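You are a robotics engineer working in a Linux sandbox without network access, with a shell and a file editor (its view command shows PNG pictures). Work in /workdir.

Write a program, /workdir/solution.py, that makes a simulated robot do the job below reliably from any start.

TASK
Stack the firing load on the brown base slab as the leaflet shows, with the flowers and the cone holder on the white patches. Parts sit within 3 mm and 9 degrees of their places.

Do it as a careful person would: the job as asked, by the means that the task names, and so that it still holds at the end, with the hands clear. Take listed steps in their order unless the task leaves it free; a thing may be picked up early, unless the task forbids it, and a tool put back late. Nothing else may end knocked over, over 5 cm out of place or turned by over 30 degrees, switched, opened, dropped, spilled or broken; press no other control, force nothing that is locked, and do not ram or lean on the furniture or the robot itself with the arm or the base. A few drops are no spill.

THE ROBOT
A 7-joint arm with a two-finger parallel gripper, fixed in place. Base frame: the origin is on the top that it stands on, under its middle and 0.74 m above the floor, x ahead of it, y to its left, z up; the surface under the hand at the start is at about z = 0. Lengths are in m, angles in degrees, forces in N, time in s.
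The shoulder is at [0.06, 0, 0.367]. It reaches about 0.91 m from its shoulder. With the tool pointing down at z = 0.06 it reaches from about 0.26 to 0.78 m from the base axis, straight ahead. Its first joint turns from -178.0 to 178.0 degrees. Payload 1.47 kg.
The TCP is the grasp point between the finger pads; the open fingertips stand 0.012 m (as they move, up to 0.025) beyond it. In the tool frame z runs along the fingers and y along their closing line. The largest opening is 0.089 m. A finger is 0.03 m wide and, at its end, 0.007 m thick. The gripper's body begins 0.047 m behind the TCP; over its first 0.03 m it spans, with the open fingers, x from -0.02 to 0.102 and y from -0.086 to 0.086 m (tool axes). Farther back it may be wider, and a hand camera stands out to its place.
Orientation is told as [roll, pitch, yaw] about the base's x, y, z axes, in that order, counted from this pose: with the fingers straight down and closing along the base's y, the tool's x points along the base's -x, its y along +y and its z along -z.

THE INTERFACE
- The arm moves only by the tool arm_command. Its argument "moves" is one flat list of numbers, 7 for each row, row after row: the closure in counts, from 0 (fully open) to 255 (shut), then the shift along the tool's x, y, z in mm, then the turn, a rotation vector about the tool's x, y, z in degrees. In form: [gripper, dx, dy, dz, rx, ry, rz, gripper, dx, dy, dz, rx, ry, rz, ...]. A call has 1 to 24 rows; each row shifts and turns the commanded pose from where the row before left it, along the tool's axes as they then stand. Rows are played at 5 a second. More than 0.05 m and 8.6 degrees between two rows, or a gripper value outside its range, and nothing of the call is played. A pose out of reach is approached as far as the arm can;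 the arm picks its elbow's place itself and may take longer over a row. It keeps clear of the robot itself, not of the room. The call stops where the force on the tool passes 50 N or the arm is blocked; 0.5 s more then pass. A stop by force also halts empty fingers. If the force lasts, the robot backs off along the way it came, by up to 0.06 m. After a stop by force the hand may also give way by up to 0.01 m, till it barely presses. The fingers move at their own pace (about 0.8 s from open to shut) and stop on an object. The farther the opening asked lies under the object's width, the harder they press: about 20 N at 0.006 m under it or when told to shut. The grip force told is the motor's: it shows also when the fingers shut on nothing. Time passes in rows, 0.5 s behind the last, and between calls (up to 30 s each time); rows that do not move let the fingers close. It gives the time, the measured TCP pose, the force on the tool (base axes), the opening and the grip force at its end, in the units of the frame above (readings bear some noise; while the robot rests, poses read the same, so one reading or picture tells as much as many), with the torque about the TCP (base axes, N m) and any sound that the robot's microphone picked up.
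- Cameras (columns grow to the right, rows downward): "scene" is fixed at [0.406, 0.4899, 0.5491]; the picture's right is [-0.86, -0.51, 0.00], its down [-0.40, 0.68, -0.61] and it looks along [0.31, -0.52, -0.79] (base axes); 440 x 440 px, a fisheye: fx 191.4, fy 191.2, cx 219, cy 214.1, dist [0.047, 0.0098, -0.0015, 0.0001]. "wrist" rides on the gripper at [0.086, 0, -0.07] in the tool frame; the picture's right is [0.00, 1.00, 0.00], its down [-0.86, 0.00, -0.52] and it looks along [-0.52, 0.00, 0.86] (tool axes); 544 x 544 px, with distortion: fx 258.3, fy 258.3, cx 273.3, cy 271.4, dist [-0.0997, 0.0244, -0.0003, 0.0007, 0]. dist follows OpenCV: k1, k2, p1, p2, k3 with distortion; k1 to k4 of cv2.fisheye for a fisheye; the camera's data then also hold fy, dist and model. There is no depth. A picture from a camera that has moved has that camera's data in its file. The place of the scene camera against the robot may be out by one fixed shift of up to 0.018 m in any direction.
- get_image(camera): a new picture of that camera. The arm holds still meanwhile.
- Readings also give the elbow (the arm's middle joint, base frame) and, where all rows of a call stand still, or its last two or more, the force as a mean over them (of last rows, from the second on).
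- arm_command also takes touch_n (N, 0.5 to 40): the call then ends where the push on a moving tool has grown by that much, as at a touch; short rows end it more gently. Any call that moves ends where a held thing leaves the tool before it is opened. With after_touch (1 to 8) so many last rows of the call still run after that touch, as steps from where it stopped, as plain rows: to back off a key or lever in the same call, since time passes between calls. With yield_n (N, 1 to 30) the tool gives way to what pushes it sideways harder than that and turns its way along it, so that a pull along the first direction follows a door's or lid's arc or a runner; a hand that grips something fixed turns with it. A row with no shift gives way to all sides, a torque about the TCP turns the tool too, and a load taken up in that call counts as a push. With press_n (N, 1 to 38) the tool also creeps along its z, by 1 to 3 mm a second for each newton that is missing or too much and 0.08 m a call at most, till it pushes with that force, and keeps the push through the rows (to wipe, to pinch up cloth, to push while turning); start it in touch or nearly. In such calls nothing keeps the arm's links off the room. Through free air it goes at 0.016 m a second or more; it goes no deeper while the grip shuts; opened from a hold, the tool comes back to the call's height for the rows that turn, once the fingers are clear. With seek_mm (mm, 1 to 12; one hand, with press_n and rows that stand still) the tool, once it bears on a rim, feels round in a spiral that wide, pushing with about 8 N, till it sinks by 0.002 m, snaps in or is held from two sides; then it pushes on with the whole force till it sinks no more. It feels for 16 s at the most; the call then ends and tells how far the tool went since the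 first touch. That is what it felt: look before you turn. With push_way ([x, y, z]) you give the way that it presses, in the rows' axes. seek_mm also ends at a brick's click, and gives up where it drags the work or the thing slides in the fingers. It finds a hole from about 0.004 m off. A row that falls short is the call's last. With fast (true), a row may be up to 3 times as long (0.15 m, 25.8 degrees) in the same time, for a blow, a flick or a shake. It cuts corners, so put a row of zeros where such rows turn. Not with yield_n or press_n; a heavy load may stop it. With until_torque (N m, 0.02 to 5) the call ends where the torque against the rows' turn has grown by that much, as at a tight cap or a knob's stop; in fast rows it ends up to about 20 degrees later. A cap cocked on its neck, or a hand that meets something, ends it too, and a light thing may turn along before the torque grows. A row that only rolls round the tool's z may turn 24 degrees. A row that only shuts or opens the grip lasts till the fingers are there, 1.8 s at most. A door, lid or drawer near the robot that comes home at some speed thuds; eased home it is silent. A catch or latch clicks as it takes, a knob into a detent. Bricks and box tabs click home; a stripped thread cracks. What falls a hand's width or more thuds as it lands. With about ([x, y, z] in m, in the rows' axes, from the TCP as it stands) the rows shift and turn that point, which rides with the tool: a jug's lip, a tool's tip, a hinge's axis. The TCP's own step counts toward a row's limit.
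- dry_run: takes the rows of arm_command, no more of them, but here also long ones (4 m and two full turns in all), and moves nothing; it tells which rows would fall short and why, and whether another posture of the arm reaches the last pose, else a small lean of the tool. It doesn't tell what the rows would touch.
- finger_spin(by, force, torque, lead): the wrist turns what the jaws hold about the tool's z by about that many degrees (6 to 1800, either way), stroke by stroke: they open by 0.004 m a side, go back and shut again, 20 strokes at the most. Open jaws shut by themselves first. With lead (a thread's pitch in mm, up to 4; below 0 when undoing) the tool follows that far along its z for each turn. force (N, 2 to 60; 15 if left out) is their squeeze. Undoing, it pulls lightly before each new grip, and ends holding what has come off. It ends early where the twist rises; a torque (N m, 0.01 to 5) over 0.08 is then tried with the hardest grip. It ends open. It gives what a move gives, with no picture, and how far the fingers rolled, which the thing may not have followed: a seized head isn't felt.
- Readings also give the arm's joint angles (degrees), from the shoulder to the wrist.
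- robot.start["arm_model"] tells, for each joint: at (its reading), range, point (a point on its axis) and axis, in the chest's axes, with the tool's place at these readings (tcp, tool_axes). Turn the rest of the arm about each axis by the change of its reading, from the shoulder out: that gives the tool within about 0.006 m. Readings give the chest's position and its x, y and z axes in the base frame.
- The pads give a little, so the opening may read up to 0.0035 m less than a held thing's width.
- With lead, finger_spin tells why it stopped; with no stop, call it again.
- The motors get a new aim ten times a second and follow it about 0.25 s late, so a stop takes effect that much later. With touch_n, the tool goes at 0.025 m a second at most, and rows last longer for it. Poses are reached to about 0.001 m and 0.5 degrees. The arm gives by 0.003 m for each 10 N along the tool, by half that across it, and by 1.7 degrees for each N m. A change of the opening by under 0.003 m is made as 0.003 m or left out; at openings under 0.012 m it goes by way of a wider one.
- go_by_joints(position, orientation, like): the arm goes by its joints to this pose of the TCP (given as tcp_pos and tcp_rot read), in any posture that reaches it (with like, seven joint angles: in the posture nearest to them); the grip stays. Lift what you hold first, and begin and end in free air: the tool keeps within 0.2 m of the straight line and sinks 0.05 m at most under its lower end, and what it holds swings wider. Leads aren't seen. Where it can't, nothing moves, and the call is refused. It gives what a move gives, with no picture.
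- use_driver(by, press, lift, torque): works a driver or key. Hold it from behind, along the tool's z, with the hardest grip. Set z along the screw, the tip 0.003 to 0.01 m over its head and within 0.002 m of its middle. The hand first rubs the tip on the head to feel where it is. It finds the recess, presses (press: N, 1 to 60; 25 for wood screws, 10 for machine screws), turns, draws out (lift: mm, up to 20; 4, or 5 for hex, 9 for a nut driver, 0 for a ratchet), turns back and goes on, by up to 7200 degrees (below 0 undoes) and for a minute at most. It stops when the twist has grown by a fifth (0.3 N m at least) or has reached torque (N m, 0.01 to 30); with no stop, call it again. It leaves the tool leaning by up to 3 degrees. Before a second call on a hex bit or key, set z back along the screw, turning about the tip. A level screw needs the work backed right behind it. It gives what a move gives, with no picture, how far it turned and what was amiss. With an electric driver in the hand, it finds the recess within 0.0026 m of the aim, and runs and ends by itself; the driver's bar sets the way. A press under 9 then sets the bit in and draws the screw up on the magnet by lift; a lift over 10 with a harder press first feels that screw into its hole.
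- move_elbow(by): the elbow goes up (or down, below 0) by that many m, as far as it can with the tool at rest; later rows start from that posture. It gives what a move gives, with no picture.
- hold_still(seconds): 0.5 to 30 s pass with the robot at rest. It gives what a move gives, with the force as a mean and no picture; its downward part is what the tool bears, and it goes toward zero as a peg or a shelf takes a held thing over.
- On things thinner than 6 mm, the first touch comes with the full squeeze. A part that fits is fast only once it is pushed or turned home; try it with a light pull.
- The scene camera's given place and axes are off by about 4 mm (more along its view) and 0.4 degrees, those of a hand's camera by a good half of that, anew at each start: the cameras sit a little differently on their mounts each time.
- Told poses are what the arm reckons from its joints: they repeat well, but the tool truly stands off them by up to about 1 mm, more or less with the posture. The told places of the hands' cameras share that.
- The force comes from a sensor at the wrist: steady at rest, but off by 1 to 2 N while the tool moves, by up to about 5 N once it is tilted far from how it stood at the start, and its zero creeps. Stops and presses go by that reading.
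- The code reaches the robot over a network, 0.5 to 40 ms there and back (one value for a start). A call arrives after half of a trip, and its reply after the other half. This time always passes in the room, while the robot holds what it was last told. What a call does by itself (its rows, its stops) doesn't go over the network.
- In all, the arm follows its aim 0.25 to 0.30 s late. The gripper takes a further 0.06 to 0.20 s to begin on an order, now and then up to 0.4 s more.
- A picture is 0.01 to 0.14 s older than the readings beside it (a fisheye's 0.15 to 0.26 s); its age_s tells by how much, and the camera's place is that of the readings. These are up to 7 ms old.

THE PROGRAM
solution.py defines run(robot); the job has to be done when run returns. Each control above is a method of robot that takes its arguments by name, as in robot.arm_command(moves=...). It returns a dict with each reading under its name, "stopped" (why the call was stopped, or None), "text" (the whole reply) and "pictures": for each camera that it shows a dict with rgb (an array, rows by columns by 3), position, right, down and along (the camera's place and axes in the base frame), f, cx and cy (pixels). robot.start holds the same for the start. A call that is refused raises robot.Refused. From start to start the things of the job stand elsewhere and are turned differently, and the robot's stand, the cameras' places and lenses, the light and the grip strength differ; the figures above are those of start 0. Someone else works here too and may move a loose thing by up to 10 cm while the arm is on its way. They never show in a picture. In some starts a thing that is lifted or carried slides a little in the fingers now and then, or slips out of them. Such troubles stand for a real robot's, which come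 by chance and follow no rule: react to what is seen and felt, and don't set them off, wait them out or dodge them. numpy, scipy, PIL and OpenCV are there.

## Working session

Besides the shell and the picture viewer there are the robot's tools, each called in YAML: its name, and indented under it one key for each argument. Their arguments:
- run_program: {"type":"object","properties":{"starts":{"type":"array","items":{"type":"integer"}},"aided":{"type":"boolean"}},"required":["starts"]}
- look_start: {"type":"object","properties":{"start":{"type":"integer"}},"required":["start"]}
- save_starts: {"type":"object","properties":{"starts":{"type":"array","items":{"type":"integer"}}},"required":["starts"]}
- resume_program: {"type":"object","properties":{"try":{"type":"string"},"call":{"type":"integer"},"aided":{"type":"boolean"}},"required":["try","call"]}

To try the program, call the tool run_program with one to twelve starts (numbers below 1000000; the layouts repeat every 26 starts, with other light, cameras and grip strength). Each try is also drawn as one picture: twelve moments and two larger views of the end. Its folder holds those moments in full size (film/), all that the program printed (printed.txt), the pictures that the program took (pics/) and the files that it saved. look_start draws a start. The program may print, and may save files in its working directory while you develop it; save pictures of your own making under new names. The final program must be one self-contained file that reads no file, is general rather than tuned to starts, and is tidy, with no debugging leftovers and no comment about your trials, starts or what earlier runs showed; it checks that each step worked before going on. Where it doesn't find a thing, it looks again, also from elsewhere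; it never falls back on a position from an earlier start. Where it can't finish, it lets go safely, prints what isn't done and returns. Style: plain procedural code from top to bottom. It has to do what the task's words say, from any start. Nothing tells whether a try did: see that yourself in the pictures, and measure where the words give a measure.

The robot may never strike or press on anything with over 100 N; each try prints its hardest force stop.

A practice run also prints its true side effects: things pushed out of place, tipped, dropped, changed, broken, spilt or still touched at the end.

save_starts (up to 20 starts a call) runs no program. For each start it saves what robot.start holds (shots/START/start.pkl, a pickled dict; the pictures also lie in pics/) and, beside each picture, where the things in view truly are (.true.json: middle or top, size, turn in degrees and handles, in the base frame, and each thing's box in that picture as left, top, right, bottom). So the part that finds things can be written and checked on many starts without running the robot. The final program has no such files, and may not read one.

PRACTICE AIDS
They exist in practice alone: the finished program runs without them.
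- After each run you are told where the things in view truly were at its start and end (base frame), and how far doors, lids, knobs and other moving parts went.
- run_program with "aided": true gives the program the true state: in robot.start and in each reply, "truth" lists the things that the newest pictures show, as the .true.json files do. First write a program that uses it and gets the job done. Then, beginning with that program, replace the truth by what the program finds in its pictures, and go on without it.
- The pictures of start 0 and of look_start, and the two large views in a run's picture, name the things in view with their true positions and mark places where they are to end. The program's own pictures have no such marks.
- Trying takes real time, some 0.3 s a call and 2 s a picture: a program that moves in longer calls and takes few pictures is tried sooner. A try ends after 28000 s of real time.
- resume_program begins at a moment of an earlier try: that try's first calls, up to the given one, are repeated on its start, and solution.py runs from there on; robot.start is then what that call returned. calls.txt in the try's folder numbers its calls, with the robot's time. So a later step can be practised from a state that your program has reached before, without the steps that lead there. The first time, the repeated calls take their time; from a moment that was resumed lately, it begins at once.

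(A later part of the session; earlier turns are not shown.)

```bash
cd /workdir/dev; cat p5_job.py
```

```text
# ------------------------------------------------------------------ planning a transfer

# Per kind or family, standing upright:
#   opening, width  the fingers' opening for the approach, and the least width in the grip
#   lows            the heights that the lowest finger corner may have, each with its price
#   band            the heights between which the pads hold
#   give            how far the thing may shift and turn in the fingers as they close
#   seat, leeway    how deep it goes into its seat, and how far off its place it may be left
GRIPS = {
    'flower': dict(opening=62, width=38, lows={2.5: 0, 11.5: 14}, band=(17, 27), give=(3, 3, 0, 0, 0, 0),
                   seat=0, leeway=1.4),
    'holder': dict(opening=36, width=26, lows={2.5: 0}, band=(2, 14), give=(0, 0, 3, 0, 0, 0),
                   seat=0, leeway=1.1),
    'cone': dict(opening=26, width=14, lows={14.5: 0}, band=(14, 26), give=(0, 0, 3, 0, 0, 0),
                 seat=SOCKET_DEPTH, leeway=3),
    'tall prop': dict(opening=38, width=25, lows={43: 0}, band=(43, 70), give=(0, 0, 3, 0, 0, 0),
                      seat=9, leeway=3),
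    'short prop': dict(opening=38, width=25, lows={25: 0}, band=(25, 52), give=(0, 0, 3, 0, 0, 0),
                       seat=9, leeway=3),
    'board': dict(opening=35, width=24, lows={-4: 0, 1: 100}, band=(0, 9), give=(1, 0.5, 1, 0, 4, 1),
                  seat=18, leeway=3),
}
BOARD_BAR = -2.75
PITCHES = np.arange(-66, 49, 6)


def grip_of(thing):
    return GRIPS.get(thing['kind']) or GRIPS[family(thing['kind'])]


def fingers_for(thing):
    return finger_points(grip_of(thing)['opening'], grip_of(thing)['width'])


def pinch(rotations, width, centre, band, low):
    """Tool poses with the lowest finger corner at low, and the pads' part within band of a point centred on it."""
    pad = carry(frame(rotation=rotations), grid(np.arange(-15, 16), [0], fingertip(width) - np.arange(37)))
    heights = low - pad[..., 2].min(-1)
    touching = (abs(pad[..., 2] + heights[..., None] - centre[2]) < band)[..., None] + 1e-9
    places = centre - (pad * touching).sum(-2) / touching.sum(-2)
    places[..., 2] = heights
    return frame(places, rotations)


def grasp_poses(thing):
    """Tool poses that grip a thing across its axis, by variant, yaw and pitch, and each variant's price."""
    grip, pose = grip_of(thing), thing['pose']
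    centre, foot = carry(pose, [(0, BOARD_BAR * (thing['kind'] == 'board'), np.mean(grip['band'])), (0, 0, 10)])
    if not upright(thing):
        rotations = attitude(bearing(pose[:3, 2]) + np.array([[0], [180]]), PITCHES)
        return np.array([pinch(rotations, grip['width'], at, 4, lowest(thing) + 1.5) for at in (centre, foot)]), [0, 25]
    yaws = np.arange(0, 360, 15 if is_round(thing) else 180)[:, None]
    variants = grid(list(grip['lows']), (0, -4, 4, -8, 8) if thing['kind'] == 'board' else [0])
    poses = np.array([pinch(attitude(heading(pose) + skew + yaws, PITCHES), grip['width'], centre,
                            np.ptp(grip['band']) / 2, pose[2, 3] + low) for low, skew in variants])
    if family(thing['kind']) == 'cone':  # between a flat side and the edge opposite, which is twice as far out
        poses[..., :3, 3] += poses[..., :3, 1] * (2.33 * np.cos(np.radians(yaws)))[..., None]
    return poses, [grip['lows'][low] + 3 * abs(skew) for low, skew in variants]


def lean_cost(poses):
    return (180 - tilt(poses)) / 3


def grasp_options(job, thing):
    """The tool's poses in a thing's frame in which it can be picked up, and their costs."""
    poses, prices = grasp_poses(thing)
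    cost = awkwardness(poses, apart_from(job, thing), fingers_for(thing)) + lean_cost(poses)
    cost += np.reshape(prices, (-1, 1, 1))
    for failed in job['failed']:
        cost += 40 * np.exp(-np.linalg.norm(((poses - failed) * (100, 100, 100, 1))[..., :3, :], axis=(-2, -1)) / 30)
    usable = np.isfinite(cost)
    if is_round(thing):
        usable &= (cost == cost.min((0, 1))) & (cost < cost.min() + 40)
    return np.linalg.inv(thing['pose']) @ poses[usable], cost[usable]


def best_transfer(job, thing, options, targets, prices=0):
    """The cheapest of the grasps and target poses as (cost, grasp, target)."""
    grasps, cost = options
    if not len(grasps):
        return np.inf, None, None
    poses = targets @ grasps[:, None]
    cost = cost[:, None] + prices + lean_cost(poses) + awkwardness(poses, apart_from(job, thing), fingers_for(thing))
    grasp, target = np.unravel_index(cost.argmin(), cost.shape)
    return cost.min(), grasps[grasp], targets[target]


def free_spots(job, thing):
    """The roomiest few spots on the mat within easy reach; for a board, the vacant rails."""
    if thing['kind'] == 'board':
        spots = carry(job['mat'], RAILS)
        return spots[height_at(height_map(job['things']), spots) == 12]
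    room = cv2.distanceTransform((height_map(apart_from(job, thing)) == 12).astype(np.uint8), cv2.DIST_L2, 5) * CELL
    spots = carry(job['mat'], grid(np.arange(-400, 401, 10), np.arange(-150, 151, 10), [12]))
    merit = np.minimum(height_at(room, spots), 80) - abs(np.hypot(*(spots - LINKS[0])[:, :2].T) - 480) / 10
    merit[height_at(room, spots) < np.abs(corners_of(thing['kind'])[:, :2]).max() + 15] = -np.inf
    chosen = []
    while len(chosen) < 5 and np.isfinite(merit.max()):
        chosen.append(spots[merit.argmax()])
        merit[np.linalg.norm(spots - chosen[-1], axis=1) < 60] = -np.inf
    return np.array(chosen).reshape(-1, 3)


def in_the_way(job, thing, targets):
    """The loose neighbour that makes a thing hard to move and is easier to pick up itself, if any."""
    def effort(without):
        rest = dict(job, things=[other for other in job['things'] if not any(other is gone for gone in without)])
        options = grasp_options(rest, thing)
        return min(best_transfer(rest, thing, options, targets)[:1] if upright(thing) else options[1], default=np.inf)

    near = [other for other in apart_from(job, thing) if is_loose(other) and other['kind'] != 'board'
            and distance(other['pose'], thing['pose']) < 220]
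    now = min(effort([]), 1000)
    if now < 50 or effort(near) > now - 25:
        return None
    # Whose absence helps most counts first, then who hinders most when all the others are gone.
    merits = [-min(effort([other]), now) + min(effort([rest for rest in near if rest is not other]), now) / 2
              - grasp_options(job, other)[1].min(initial=5000) for other in near]
    return near[np.argmax(merits)]


def plan_set_down(job, thing, options):
    """A grasp and a pose on the mat: upright if it can be, else lying so that it can be stood up next."""
    spots = free_spots(job, thing)
    require(len(spots), f"there is no free spot for the {thing['kind']}")
    yaws = heading(job['mat']) + np.arange(0, 360, 180 if thing['kind'] == 'board' else 30)
    turns = frame(spots[:, None], turn('z', yaws)).reshape(-1, 4, 4)
    cost, grasp, target = best_transfer(job, thing, options, turns)
    if cost < 120 or upright(thing):
        require(np.isfinite(cost), f"the {thing['kind']} cannot be set down")
        return grasp, target
    lying = turns @ resting(thing['kind'], thing['pose'][:3, :3])
    head_first = np.array([grasp_poses(dict(thing, pose=pose))[0][0, 0, 2] for pose in lying])
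    prices = awkwardness(head_first, apart_from(job, thing), fingers_for(thing))
    cost, grasp, target = best_transfer(job, thing, options, lying, prices)
    require(np.isfinite(cost), f"the {thing['kind']} cannot be picked up")
    return grasp, target


# ------------------------------------------------------------------ picking and placing

def pick(job, thing, grasp):
    grip = grip_of(thing)
    job['failed'].append(thing['pose'] @ grasp)
    set_opening(job, grip['opening'])
    travel(job, raised(thing['pose'] @ grasp, 65))
    require(confirm(job, thing, [snap(job)]), f"the {thing['kind']} is not where it was seen")
    goal = thing['pose'] @ grasp
    reach_for(job, raised(goal, 60))
    reach_for(job, goal, step=6, touch_n=5)
    shortfall = np.linalg.inv(goal) @ job['tool'][:, 3]
    if thing['kind'] == 'board':  # gripped askew, it turns to lie flat on the pads
        grasp = frame(rotation=turn('z', -wrapped(2 * heading(grasp)) / 2)) @ grasp
    set_opening(job, 0)
    require(grip['width'] - 5 < job['width'] < grip['opening'] - 6, f"the fingers missed the {thing['kind']}")
    job['failed'].pop()
    thing.update(grasp=grasp @ frame(shortfall[:3] * (1, 0, 1)), width=job['width'], sunk=0)
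    job['held'] = thing
    reach_for(job, raised(job['aim'], 30) if upright(thing) else job['aim'] @ frame((0, 0, -30)), step=15)


def measure_grasp(job, view):
    """Find how the held thing sits in the fingers now: it may have shifted a little, or slid down and tipped."""
    thing = job['held']
    pivot = frame(carry(job['tool'], [(0, 0, 12)])[0], turn('z', heading(job['tool'])))
    update(job, thing, job['tool'] @ np.linalg.inv(thing['grasp']))
    view = expectant(view, [other for other in job['things'] if rests_on(other, thing)])
    held, give = np.linalg.inv(pivot) @ thing['pose'], grip_of(thing)['give']
    slips = grid(np.arange(0, 25, 4), (0, -7, 7) if thing['kind'] == 'board' else [0])
    fits = [fit(dict(thing, pose=pivot @ frame((0, 0, -slide), turn('y', tip)) @ held), [view],
                np.maximum(give, (0, 0, 3 * (slide > 0), 0, 0, 0)), pivot, reaches=(3, 2, 1)) for slide, tip in slips]
    seen = max(fits, key=lambda seen: seen['support'] + 0.12 * (seen is fits[0]))
    if seen['support'] > 0.3:
        thing['grasp'] = np.linalg.inv(seen['pose']) @ job['tool']
        update(job, thing, seen['pose'])


def lower(job, goal, force):
    """Feel down to a little under a pose; gives how far above it the hand was stopped."""
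    glide(job, raised(goal, -12), step=3, touch_n=force)
    return job['tool'][2, 3] - goal[2, 3]


def seat(job, goal, depth):
    """Put the held thing down, depth into its seat; where it lands on the rim, try a little to each side."""
    force = 8 if job['held']['kind'] == 'board' else 4
    sides = np.r_[[(0, 0, 0)], ring(1.5, 0, corners=4)[[2, 0, 1, 3]], ring(3, 0, corners=8)]
    for side in sides @ turn('z', heading(goal) + 90).T:
        aim = frame(side) @ goal
        reach_for(job, raised(aim, job['aim'][2, 3] - goal[2, 3]))
        gap = lower(job, aim, force)
        if 2.5 < gap < depth - 1:
            gap = lower(job, aim, force + 4)
        if gap < 0.6 * depth or not depth:
            return
        reach_for(job, raised(job['aim'], depth + 2), step=10)
    raise RuntimeError(f"the {job['held']['kind']} did not go into its seat")


def release(job, pose):
    """Leave the held thing in this pose and draw the hand up."""
    thing, job['held'] = job['held'], None
    update(job, thing, pose)
    set_opening(job, grip_of(thing)['opening'])
    reach_for(job, raised(job['aim'], 50), step=15)


def set_down(job, target):
    """Put the held thing on the mat."""
    thing = job['held']
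    travel(job, raised(target @ thing['grasp'], 35))
    measure_grasp(job, snap(job))
    seat(job, target @ thing['grasp'], 0)
    release(job, target)
    thing['studied'] = False


def let_go(job):
    """Free the hand and raise it: what it holds goes on the mat, or else straight down till it touches."""
    thing = job['held']
    try:
        if thing:
            set_down(job, plan_set_down(job, dict(thing, pose=np.eye(4)), (thing['grasp'][None], np.zeros(1)))[1])
    except (RuntimeError, job['robot'].Refused):
        if job['held']:
            job['held'] = None
            glide(job, raised(job['aim'], -job['aim'][2, 3]), step=5, touch_n=6)
    if job['grip'] == 255:
        set_opening(job, job['width'] + 14)
    glide(job, raised(job['aim'], max(280 - job['aim'][2, 3], 0)), step=25)


# ------------------------------------------------------------------ the job

# The leaflet's steps: what goes where on which base.
STEPS = ([('rose', 'slab', (55, 28, 18)), ('holder', 'slab', (0, -42, 18))]
         + [(f'{colour} cone', 'holder', (*socket, 4)) for colour, socket in zip(('green', 'white', 'blue'), SOCKETS)]
         + [('tall prop', 'slab', (*pin, 18)) for pin in PINS]
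         + [('board', 'slab', (0, 0, 88)), ('dahlia', 'board', (-54, 18, 9)), ('peony', 'board', (54, 18, 9))]
         + [('short prop', 'board', (*pin, 9)) for pin in PINS]
         + [('board', 'board', (0, 0, 61))])
CHECKED_BEFORE = [step for before, step in zip(STEPS, STEPS[1:])
                  if family(step[0]) in ('prop', 'board') and step[0] != before[0]]


def base_of(job, step):
    bases = [thing for thing in job['things'] if thing['kind'] == step[1] and not is_loose(thing)]
    require(bases, f'no {step[1]} is to be seen')
    return bases[0]


def steps_left(job):
    return [step for step in STEPS if not any('base' in thing and thing['step'] == step for thing in job['things'])]


def ideal_pose(thing):
    return ideal_pose(thing['base']) @ frame(thing['step'][2]) if 'base' in thing else thing['pose']


def place_on(base, step):
    """A step's place on its base, drawn toward its ideal place as far as a seat's play allows."""
    place = base['pose'] @ frame(step[2])
    error = (ideal_pose(base) @ frame(step[2]) - place)[:3, 3]
    return frame(error * 0.7 / max(np.linalg.norm(error), 0.7)) @ place


def misplacement(thing):
    """How far a stacked thing is off its place on its base, counting its twist where that matters."""
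    error = np.linalg.inv(thing['base']['pose'] @ frame(thing['step'][2])) @ thing['pose']
    twist = 0 if is_round(thing) else abs(wrapped(heading(error)))
    return np.linalg.norm(error[:3, 3]) + twist / 3


def sits_well(job, thing, views):
    """Whether a stacked thing is in its place; the leeway grows with each try and with each later step."""
    later_steps = len(STEPS) - len(steps_left(job)) - STEPS.index(thing['step']) - 1
    leeway = grip_of(thing)['leeway'] + 0.3 * job['tries'].count(thing['step']) + 0.15 * max(later_steps, 0)
    return confirm(job, thing, views) and misplacement(thing) < leeway


def check_level(job):
    """Look over the top level of the stack from two sides; what doesn't sit well counts as loose again."""
    boards = [thing for thing in job['things'] if thing['kind'] == 'board' and not is_loose(thing)]
    base = max(boards or [base_of(job, STEPS[0])], key=lambda thing: thing['pose'][2, 3])
    facing = bearing(base['pose'][:3, 3] - LINKS[0]) + 180
    views = [look_at(job, middle(base), 250, facing + turned, 5) for turned in (-80, 80)]
    confirm(job, base, views)
    level = [thing for thing in job['things'] if rests_on(thing, base)] or [base]
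    for thing in sorted(level, key=lambda thing: thing['pose'][2, 3]):
        if not sits_well(job, thing, views):
            del thing['base']


def put_in_place(job, thing, base, step, spin):
    """Carry the held thing to its place, seat it, and see whether it sits well."""
    depth = grip_of(thing)['seat']
    travel(job, raised(place_on(base, step) @ spin @ thing['grasp'], depth + 30))
    view = snap(job)
    measure_grasp(job, view)
    require(thing['kind'] == 'board' or confirm(job, base, [view]), f"the {base['kind']} is not where it was seen")
    seat(job, place_on(base, step) @ spin @ thing['grasp'], depth)
    release(job, place_on(base, step) @ spin)
    thing.update(base=base, step=step, sunk=SOCKET_DEPTH * (base['kind'] == 'holder'))
    job['tries'].append(step)
    touched, views = [base, thing] if base['kind'] == 'holder' else [thing], [snap(job)]
    if thing['kind'] != 'board':
        confirm(job, touched[0]['base'], views)
    if not all(sits_well(job, thing, views) for thing in touched):
        check_level(job)


def urgency(job, thing, cost):
    """What the growing stack would make harder to pick up goes first; else what costs least."""
    fixed, grown = [other for other in job['things'] if not is_loose(other)], [base_of(job, STEPS[0])]
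    for kind, base, place in STEPS[:-1]:
        grown.append(dict(kind=kind, pose=next(other for other in grown if other['kind'] == base)['pose'] @ frame(place)))
    now = grasp_options(dict(job, things=fixed), thing)[1].min(initial=1000)
    later = grasp_options(dict(job, things=fixed + grown), thing)[1].min(initial=1000 + 2 * now)
    return later - now - min(cost, 1000) / 100


def advance(job, step):
    """Bring a thing of the step's kind to its place, or first make it easier to pick up."""
    base = base_of(job, step)
    loose = [thing for thing in job['things'] if thing['kind'] == step[0] and is_loose(thing)]
    require(loose, f'no {step[0]} is to be seen')
    loose = [thing for thing in loose if thing.get('step') == step] or loose
    spins = frame(rotation=turn('z', np.arange(0, 360, 15 if family(step[0]) in ROUND else 360)))
    targets = place_on(base, step) @ spins
    plans = [(thing, *best_transfer(job, thing, grasp_options(job, thing), targets)) for thing in loose if upright(thing)]
    if len(plans) > 1:
        plans.sort(key=lambda plan: urgency(job, *plan[:2]), reverse=True)
    thing, cost, grasp, target = plans[0] if plans else (loose[0], np.inf, None, None)
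    neighbour = in_the_way(job, thing, targets)
    if neighbour:
        thing, cost = neighbour, np.inf
    if not thing.get('studied') and (thing['kind'] in FLOWERS or not upright(thing)):
        study(job, thing)
    elif np.isfinite(cost):
        pick(job, thing, grasp)
        put_in_place(job, thing, base, step, np.linalg.inv(targets[0]) @ target)
    else:
        grasp, target = plan_set_down(job, thing, grasp_options(job, thing))
        pick(job, thing, grasp)
        set_down(job, target)


def take_stock(job):
    """Find out where everything is, at the start and after a setback."""
    if job['grey'] is None:
        find_workplace(job)
    if any('base' in thing for thing in job['things']):
        check_level(job)
    views = survey(job)
    if not job['mount'].any():
        measure_mount(job, base_of(job, STEPS[0]), views)


def stack(job):
    """Work through the steps; each level is checked before props hem it in and before a board covers it."""
    for _ in range(3 * len(STEPS)):
        if steps_left(job) and steps_left(job)[0] in CHECKED_BEFORE:
            check_level(job)
        if not steps_left(job):
            return
        advance(job, steps_left(job)[0])


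def run(robot):
    job = dict(robot=robot, held=None, grip=0, grey=None, mount=np.zeros(6), failed=[], tries=[], things=[])
    note(job, robot.start, np.eye(4))
    for _ in range(10):
        try:
            take_stock(job)
            stack(job)
            break
        except (RuntimeError, robot.Refused) as trouble:
            print('Setback:', trouble)
            let_go(job)
    let_go(job)
    for kind, base, _ in steps_left(job):
        print(f'Not done: the {kind} is not in its place on the {base}.')
```

```bash
cd /workdir/dev; cat p1_geometry.py p3_arm.py
```

```text
"""Stack the kiln firing load on the base slab, as the leaflet shows.

Lengths are in mm and angles in degrees; poses are 4 x 4 matrices in the base frame.
Every thing is modelled as a few convex pieces, which serve to find it in the wrist
camera's pictures and to keep the hand clear of it.
"""
import cv2
import numpy as np
from scipy.ndimage import gaussian_filter1d
from scipy.spatial import ConvexHull
from scipy.spatial.transform import Rotation


# ------------------------------------------------------------------ poses

def turn(axis, degrees):
    """Rotation matrices about the x, y or z axis."""
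    i, j = {'x': (1, 2), 'y': (2, 0), 'z': (0, 1)}[axis]
    angles = np.radians(degrees)
    rotation = np.zeros(angles.shape + (3, 3)) + np.eye(3)
    rotation[..., i, i] = rotation[..., j, j] = np.cos(angles)
    rotation[..., j, i], rotation[..., i, j] = np.sin(angles), -np.sin(angles)
    return rotation


def frame(place=(0, 0, 0), rotation=np.eye(3)):
    pose = np.zeros(np.broadcast_shapes(np.shape(place)[:-1], rotation.shape[:-2]) + (4, 4))
    pose[..., :3, :3], pose[..., :3, 3], pose[..., 3, 3] = rotation, place, 1
    return pose


def nudge(change):
    """The pose made of a shift and a rotation vector."""
    return frame(change[:3], Rotation.from_rotvec(np.radians(change[3:6])).as_matrix())


def raised(pose, height):
    return frame((0, 0, height)) @ pose


def carry(pose, points):
    return np.asarray(points) @ pose[..., :3, :3].swapaxes(-1, -2) + pose[..., None, :3, 3]


def bearing(way):
    return np.degrees(np.arctan2(way[..., 1], way[..., 0]))


def heading(pose):
    return bearing(pose[..., :3, 1]) - 90


def tilt(pose):
    return np.degrees(np.arccos(np.clip(pose[..., 2, 2], -1, 1)))


def wrapped(degrees):
    return (degrees + 180) % 360 - 180


def grid(*axes):
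    return np.stack(np.meshgrid(*axes, indexing='ij'), -1).reshape(-1, len(axes)).astype(float)


# ------------------------------------------------------------------ the things

def ring(radius, z, x=0, y=0, corners=20):
    angles = np.radians(90 + np.arange(corners) * 360 / corners)
    return np.c_[x + radius * np.cos(angles), y + radius * np.sin(angles), np.full(corners, z)]


def rod(radius, low, high, x=0, y=0, taper=0):
    return np.r_[ring(radius, low, x, y), ring(radius - taper, high, x, y)]


def block(length, width, low, high, x=0, y=0):
    return grid([x - length / 2, x + length / 2], [y - width / 2, y + width / 2], [low, high])


def chamfered(length, width, low, high, chamfer):
    return np.r_[block(length - 2 * chamfer, width, low, high), block(length, width - 2 * chamfer, low, high)]


def piece(colour, corners, slack=0, faint=False):
    """A convex piece; slack is how far its true outline may stray from these corners."""
    flat = np.ptp(corners[:, 2]) == 0
    return dict(colour=colour, corners=corners, slack=slack, faint=faint, flat=flat,
                faces=None if flat else ConvexHull(corners).equations)


def prop_shape(height):
    body, pin = rod(12.5, 0, height - 0.5), rod(6.5, height - 1, height + 17.6, taper=1.6)
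    return [piece('clay', body), piece('clay', pin)] + [piece('clay', part[20:], faint=True) for part in (body, pin)]


def flower_shape(colour, radius, height):
    head = np.r_[ring(8, 15), ring(radius, 23), ring(0.7 * radius, height - 3), ring(5, height)]
    return [piece(colour, rod(16, 0, 13.3)), piece(colour, head, slack=3)]


def cone_shape(colour):
    levels = [ring(radius, z, corners=3) for radius, z in ((9.3, 0), (9.3, 26), (2.4, 58.2))]
    return [piece(colour, np.vstack(levels))]


def bulk(*solids):
    """Pieces that the hand must keep clear of, but that are not looked for in pictures."""
    return [piece(None, corners) for corners in solids]


PINS = [(0, 50), (-72, -47), (72, -47)]
SOCKETS = [(-29, -2.1), (0, -2.1), (29, -2.1)]
RACK = [(180, -114.5, 12), (250, -114.5, 12), (320, -114.5, 12)]
RAILS = [(-250, -83, 24), (-250, 83, 24)]
LEAFLET_LEAN = turn('x', -27)
SHAPES = {
    'robot': bulk(block(274, 350, 0, 100, y=41), rod(65, 0, 420, x=60)),
    'mat': [piece('grey', block(840, 330, 0, 12))] + bulk(
        block(182, 40, 0, 20, 250, -113),
        *[block(12, 112, 0, 24, x, y) for x in (-294, -206) for y in (-83, 83)],
        *[rod(6, 0, 22, x, y) for x in (180, 265, 350) for y in (49, 123)]),
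    'leaflet': [piece('white', block(420, 2, 0, 297) @ LEAFLET_LEAN.T)] + bulk(
        *[block(426, 195 - y, 0, 2 * y + 15, y=(195 + y) / 2 - 2) for y in range(0, 130, 5)]),
    'slab': [piece('brown', block(188.4, 138.6, 0, 18)),
             piece('white', block(92.2, 32.2, 18, 18, y=-42)), piece('white', ring(21.2, 18, 55, 28))]
            + [piece('clay', rod(5.25, 18, 26, *pin, taper=0.6)) for pin in PINS],
    'board': [piece('clay', chamfered(179.8, 133.6, 0, 9, 8))]
             + [piece('white', ring(21.2, 9, x, 18)) for x in (-54, 54)],
    'holder': [piece('red', chamfered(86, 26, 0.7, 14.5, 3))]
              + [piece('red', ring(10.3, 14.5, *at, 3)) for at in SOCKETS],
    'tall prop': prop_shape(70),
    'short prop': prop_shape(52),
    'rose': flower_shape('pink', 20, 36),
    'dahlia': flower_shape('olive', 22, 31),
    'peony': flower_shape('purple', 20.5, 36),
    'green cone': cone_shape('green'),
    'white cone': cone_shape('white'),
    'blue cone': cone_shape('blue'),
}
FLOWERS = ('rose', 'dahlia', 'peony')
FLAT = ('mat', 'slab', 'board')
ROUND = ('prop', 'flower')
LOAD = ['board'] * 2 + ['tall prop', 'short prop'] * 3 + ['holder', 'green cone', 'white cone', 'blue cone', *FLOWERS]
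RACK_DEPTH, SOCKET_DEPTH = 8, 11


def family(kind):
    return 'flower' if kind in FLOWERS else kind.split()[-1]


def corners_of(kind):
    return np.vstack([part['corners'] for part in SHAPES[kind]])


def showing(thing):
    """The pieces of a thing that are not sunk in a socket."""
    if not thing.get('sunk'):
        return SHAPES[thing['kind']]
    return [dict(part, corners=np.maximum(part['corners'], (-np.inf, -np.inf, thing['sunk'])))
            for part in SHAPES[thing['kind']]]


def middle(thing):
    return carry(thing['pose'], [[0, 0, corners_of(thing['kind'])[:, 2].max() / 2]])[0]


def lowest(thing):
    return carry(thing['pose'], corners_of(thing['kind']))[:, 2].min()


# ------------------------------------------------------------------ the map of heights

CELL, MAP_CORNER, MAP_SIZE = 2, np.array([-300, -1000]), (1000, 700)


def paint(image, cells, value):
    cv2.fillConvexPoly(image, cv2.convexHull(np.round(16 * cells).astype(np.int32)), value, shift=4)


def lookup(image, pixels):
    columns = np.clip(pixels[..., 0] + 0.5, 0, image.shape[1] - 1).astype(int)
    rows = np.clip(pixels[..., 1] + 0.5, 0, image.shape[0] - 1).astype(int)
    return image[rows, columns]


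def painted_heights(solids):
    heights = np.zeros(MAP_SIZE, np.int16)
    for corners in sorted(solids, key=lambda corners: corners[:, 2].max()):
        paint(heights, (corners[:, :2] - MAP_CORNER) / CELL, round(corners[:, 2].max()))
    return heights


def height_map(things):
    """How high these things reach; the leaning leaflet counts by the steps behind its face."""
    return painted_heights([carry(thing['pose'], part['corners']) for thing in things
                            for part in SHAPES[thing['kind']][thing['kind'] == 'leaflet':]])


def ground_map(things):
    """The heights of the tops that something can stand on."""
    return painted_heights([carry(thing['pose'], SHAPES[thing['kind']][0]['corners'])
                            for thing in things if thing['kind'] in FLAT])


def height_at(heights, points):
    return lookup(heights, (points[..., :2] - MAP_CORNER) / CELL)


# ------------------------------------------------------------------ the arm and the hand

DOWN = np.diag([-1.0, 1, -1])
LINKS = np.array([(60, 0, 367), (0, 0, 0), (0, 0, 293), (52.5, 0, 0), (-77.5, 0, 342.5), (0, 0, 0), (-76, 0, 97)])
JOINT_LOW, JOINT_HIGH = np.array([(-170, -110, -170, 25, -170, -90, -360), (170, 112, 170, 175, 170, 172, 360)])
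CAMERA = np.array([86, 0, -70])
OPEN = 89


def attitude(yaw, pitch):
    """The tool's rotation; a pitch above 0 lowers the camera's side of the hand."""
    return turn('z', yaw) @ turn('y', -np.asarray(pitch)) @ DOWN


def chain(joints):
    """The tool's poses for rows of joint angles, and each joint's place and axis."""
    place, rotation, places, axes = np.zeros((len(joints), 3)), np.eye(3)[None], [], []
    for link, axis, angles in zip(LINKS, 'zyzyzyz', joints.T):
        place = place + rotation @ link
        rotation = rotation @ turn(axis, angles)
        places.append(place)
        axes.append(rotation[..., 'xyz'.index(axis)])
    return frame(place + 150 * rotation[..., 2], rotation * (-1, -1, 1)), np.stack(places, 1), np.stack(axes, 1)


def postures(poses, like=None):
    """Joint angles for tool poses, with the elbow up or like the given ones, and whether they reach them."""
    joints = np.tile([0.0, 35, 0, 80, 0, 63, 0] if like is None else like, (len(poses), 1))
    if like is None:
        joints[:, 0] = bearing(poses[:, :3, 3] - LINKS[0])
        joints[:, 6] = wrapped(joints[:, 0] - heading(poses) + 180)
    swivel = joints[:, 2].copy()
    for settling in np.arange(45) >= 33:
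        tools, places, axes = chain(joints)
        twist = Rotation.from_matrix(poses[:, :3, :3] @ tools[:, :3, :3].swapaxes(1, 2)).as_rotvec()
        error = np.c_[poses[:, :3, 3] - tools[:, :3, 3], 300 * twist]
        slopes = np.radians(np.concatenate([np.cross(axes, tools[:, None, :3, 3] - places), 300 * axes], 2))
        drift = np.outer(0 if settling else 0.3 * (swivel - joints[:, 2]), np.eye(7)[2])[..., None]
        step = drift + slopes @ np.linalg.solve(slopes.swapaxes(1, 2) @ slopes + (0.03 if settling else 0.3) * np.eye(6),
                                                error[..., None] - slopes.swapaxes(1, 2) @ drift)
        step = step[..., 0] / np.maximum(abs(step).max(1) / 17, 1)
        joints = np.clip(joints + step, JOINT_LOW, JOINT_HIGH)
    joints[:, 6] = wrapped(joints[:, 6])
    return joints, np.linalg.norm(error, axis=1) < 0.5


def fingertip(opening):
    """How far the fingers stand out beyond the TCP."""
    return np.sqrt(55 ** 2 - (opening / 2 - 9) ** 2) - 30


def shell(low, high, spacing=13):
    points = grid(*[np.linspace(a, b, int((b - a) / spacing) + 2) for a, b in zip(low, high)])
    return points[((points == low) | (points == high)).any(1)]


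HAND_BODY = np.vstack([shell((-20, -40, -77), (20, 40, -47)), shell((-38, -52, -150), (38, 52, -77)),
                       shell((60, -24, -110), (118, 24, -57)), shell((20, -20, -130), (90, 20, -85)),
                       shell((-66, -22, -125), (-25, 22, -77))])
ARM_GIRTH = np.r_[ring(48, -20, corners=10), ring(28, -56, corners=6), [(0, 0, -64)]]


def finger_points(opening, closed):
    """Points on the fingers, which sweep from an opening in to a closed width."""
    side, x, back, depth = grid([-1, 1], [-15, -5, 5, 15], [0, 8, 17, 29, 41, 50, 60, 70], [0, 0.5, 1]).T
    y = closed / 2 + depth * ((opening - closed) / 2 + np.interp(back, (16, 17, 41, 70), (7.5, 11.5, 12, 41)))
    return np.c_[x, side * y, fingertip(closed) - back]


def arm_points(joints):
    """Points under the forearm and the wrist; they need obstacles widened by 14 mm."""
    tools, places, _ = chain(joints)
    forearm = places[:, 3:4] + np.linspace(0.3, 1, 8)[:, None] * (places[:, 5:6] - places[:, 3:4])
    flange = carry(tools, [(0, 0, -180)])
    wrist = places[:, 5:6] + np.linspace(1 / 3, 1, 3)[:, None] * (flange - places[:, 5:6])
    return (np.concatenate([forearm, wrist], 1)[:, :, None] + ARM_GIRTH).reshape(len(joints), -1, 3)


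def hand_points(tools, riding):
    """Points on the hand, lowered by a margin, and the points that ride with it."""
    return np.concatenate([carry(tools, HAND_BODY) - (0, 0, 6), carry(tools, riding)], 1)


def widened(heights, margin):
    return cv2.dilate(heights, cv2.getStructuringElement(cv2.MORPH_ELLIPSE, (2 * margin // CELL + 1,) * 2))


def is_clear(heights, points):
    return (points[..., 2] > height_at(heights, points)).all(-1)


def awkwardness(poses, obstacles, fingers):
    """How near tool poses bring the arm to its limits and to obstacles; infinite where they won't do."""
    joints, reached = postures(poses.reshape(-1, 4, 4))
    cost = np.where(reached & (abs(joints[:, 6]) < 168), 0, np.inf)
    cost += np.maximum(abs(joints[:, 6]) - 140, 0) / 2 + np.maximum(abs(joints[:, 3] - 101) - 56, 0) * 2
    heights, arm, hand = height_map(obstacles), arm_points(joints), hand_points(poses.reshape(-1, 4, 4), fingers)
    for margin, price in ((0, np.inf), (2, 60), (4, 30), (6, 15), (10, 8), (14, 4), (20, 2)):
        cost[~is_clear(widened(heights, margin), hand)] += price
    for margin, price in ((0, np.inf), (6, 30), (14, 15)):
        cost[~is_clear(widened(heights, 14 + margin) + margin, arm)] += price
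    return cost.reshape(poses.shape[:-2])


# ------------------------------------------------------------------ moving

def require(condition, trouble):
    if not condition:
        raise RuntimeError(trouble)


def distance(pose, other):
    return np.linalg.norm(pose[:3, 3] - other[:3, 3])


def note(job, reading, goal):
    """Take in the robot's reply to a move toward a goal, and notice when the hand has lost what it held.

    The tool scatters a little about the pose that the next rows start from, which is kept as the aim.
    """
    rotation = Rotation.from_euler('xyz', reading['tcp_rot'], degrees=True).as_matrix() @ DOWN
    tool = frame(1000 * np.array(reading['tcp_pos']), rotation)
    arrived = not reading.get('stopped') and abs((tool - goal) * (100, 100, 100, 1)).max() < 2
    job.update(tool=tool, aim=frame(0.7 * goal[:3, 3] + 0.3 * tool[:3, 3], goal[:3, :3]) if arrived else tool,
               width=1000 * reading['width'], joints=np.array(reading['joint angles'], float),
               stopped=reading.get('stopped'))
    held = job['held']
    if held and (job['width'] < held['width'] / 3 or 'left' in (job['stopped'] or '')):
        job['held'] = None
        raise RuntimeError(f"the {held['kind']} slipped out of the fingers")


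def set_opening(job, opening):
    job['grip'] = round(255 * (1 - min(opening / OPEN, 1)))
    note(job, job['robot'].arm_command(moves=[job['grip'], 0, 0, 0, 0, 0, 0]), job['aim'])


def glide(job, goal, step=45, **options):
    """Move the tool straight toward a pose; tells whether something stopped it."""
    change = np.linalg.inv(job['aim']) @ goal
    shift, twist = change[:3, 3], Rotation.from_matrix(change[:3, :3]).as_rotvec(degrees=True)
    count = int(max(np.linalg.norm(shift) / step, np.linalg.norm(twist) / 8)) + 1
    rows = np.array([[job['grip'], *shift @ nudge(np.r_[0, 0, 0, twist * row / count])[:3, :3] / count, *twist / count]
                     for row in range(count)])
    for first in range(0, count, 24):
        note(job, job['robot'].arm_command(moves=rows[first:first + 24].ravel().tolist(), **options), goal)
        if job['stopped']:
            return True
    if distance(job['tool'], goal) > 1.5:  # a stretched arm lags
        note(job, job['robot'].hold_still(seconds=1), goal)
    return False


def reach_for(job, goal, **options):
    stopped = glide(job, goal, **options)
    if not stopped and distance(job['tool'], goal) > 2:
        stopped = glide(job, goal, **options)
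    require(not stopped and distance(job['tool'], goal) < 5, 'the hand did not get where it was sent')


def swing(job, goal, joints, halvings=2):
    """Go by the joints to a pose in a posture; a way that the arm refuses is taken in halves."""
    orientation = Rotation.from_matrix(goal[:3, :3] @ DOWN).as_euler('xyz', degrees=True)
    try:
        note(job, job['robot'].go_by_joints(position=(goal[:3, 3] / 1000).tolist(), orientation=orientation.tolist(),
                                            like=joints.tolist()), goal)
    except job['robot'].Refused:
        require(halvings, 'the arm finds no way')
        halfway = (job['joints'] + joints) / 2
        swing(job, chain(halfway[None])[0][0], halfway, halvings - 1)
        swing(job, goal, joints, halvings - 1)
    require(not job['stopped'], 'the arm was stopped on its way')


def travel(job, goal):
    """Go up as far as needed, across by the joints, and down to a pose."""
    if abs((job['aim'] - goal) * (100, 100, 100, 1)).max() < 15:
        return reach_for(job, goal)
    riding = finger_points(job['width'], job['width'])
    if job['held']:
        corners = corners_of(job['held']['kind'])
        riding = np.r_[riding, carry(np.linalg.inv(job['held']['grasp']), shell(corners.min(0), corners.max(0), 25))]
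    heights = np.maximum(widened(height_map(apart_from(job, job['held'])), 24), 90) + 24
    lifts = np.maximum(np.arange(100, 520, 20)[:, None] - (job['tool'][2, 3], goal[2, 3]), 0)
    starts, ends = frame(lifts[:, :1] * (0, 0, 1)) @ job['aim'], frame(lifts[:, 1:] * (0, 0, 1)) @ goal
    for start, end, first, start_reached, last, end_reached in zip(starts, ends, *postures(starts, job['joints']),
                                                                   *postures(ends)):
        way = np.linspace(first, last, 50)
        swept = np.concatenate([arm_points(way), hand_points(chain(way)[0], riding)], 1)
        if start_reached and end_reached and is_clear(heights, swept).all():
            break
    else:
        raise RuntimeError('there is no clear way for the arm')
    if distance(start, job['aim']) > 1:
        reach_for(job, start)
    swing(job, end, last)
    if distance(end, goal) > 1:
        reach_for(job, goal)
```

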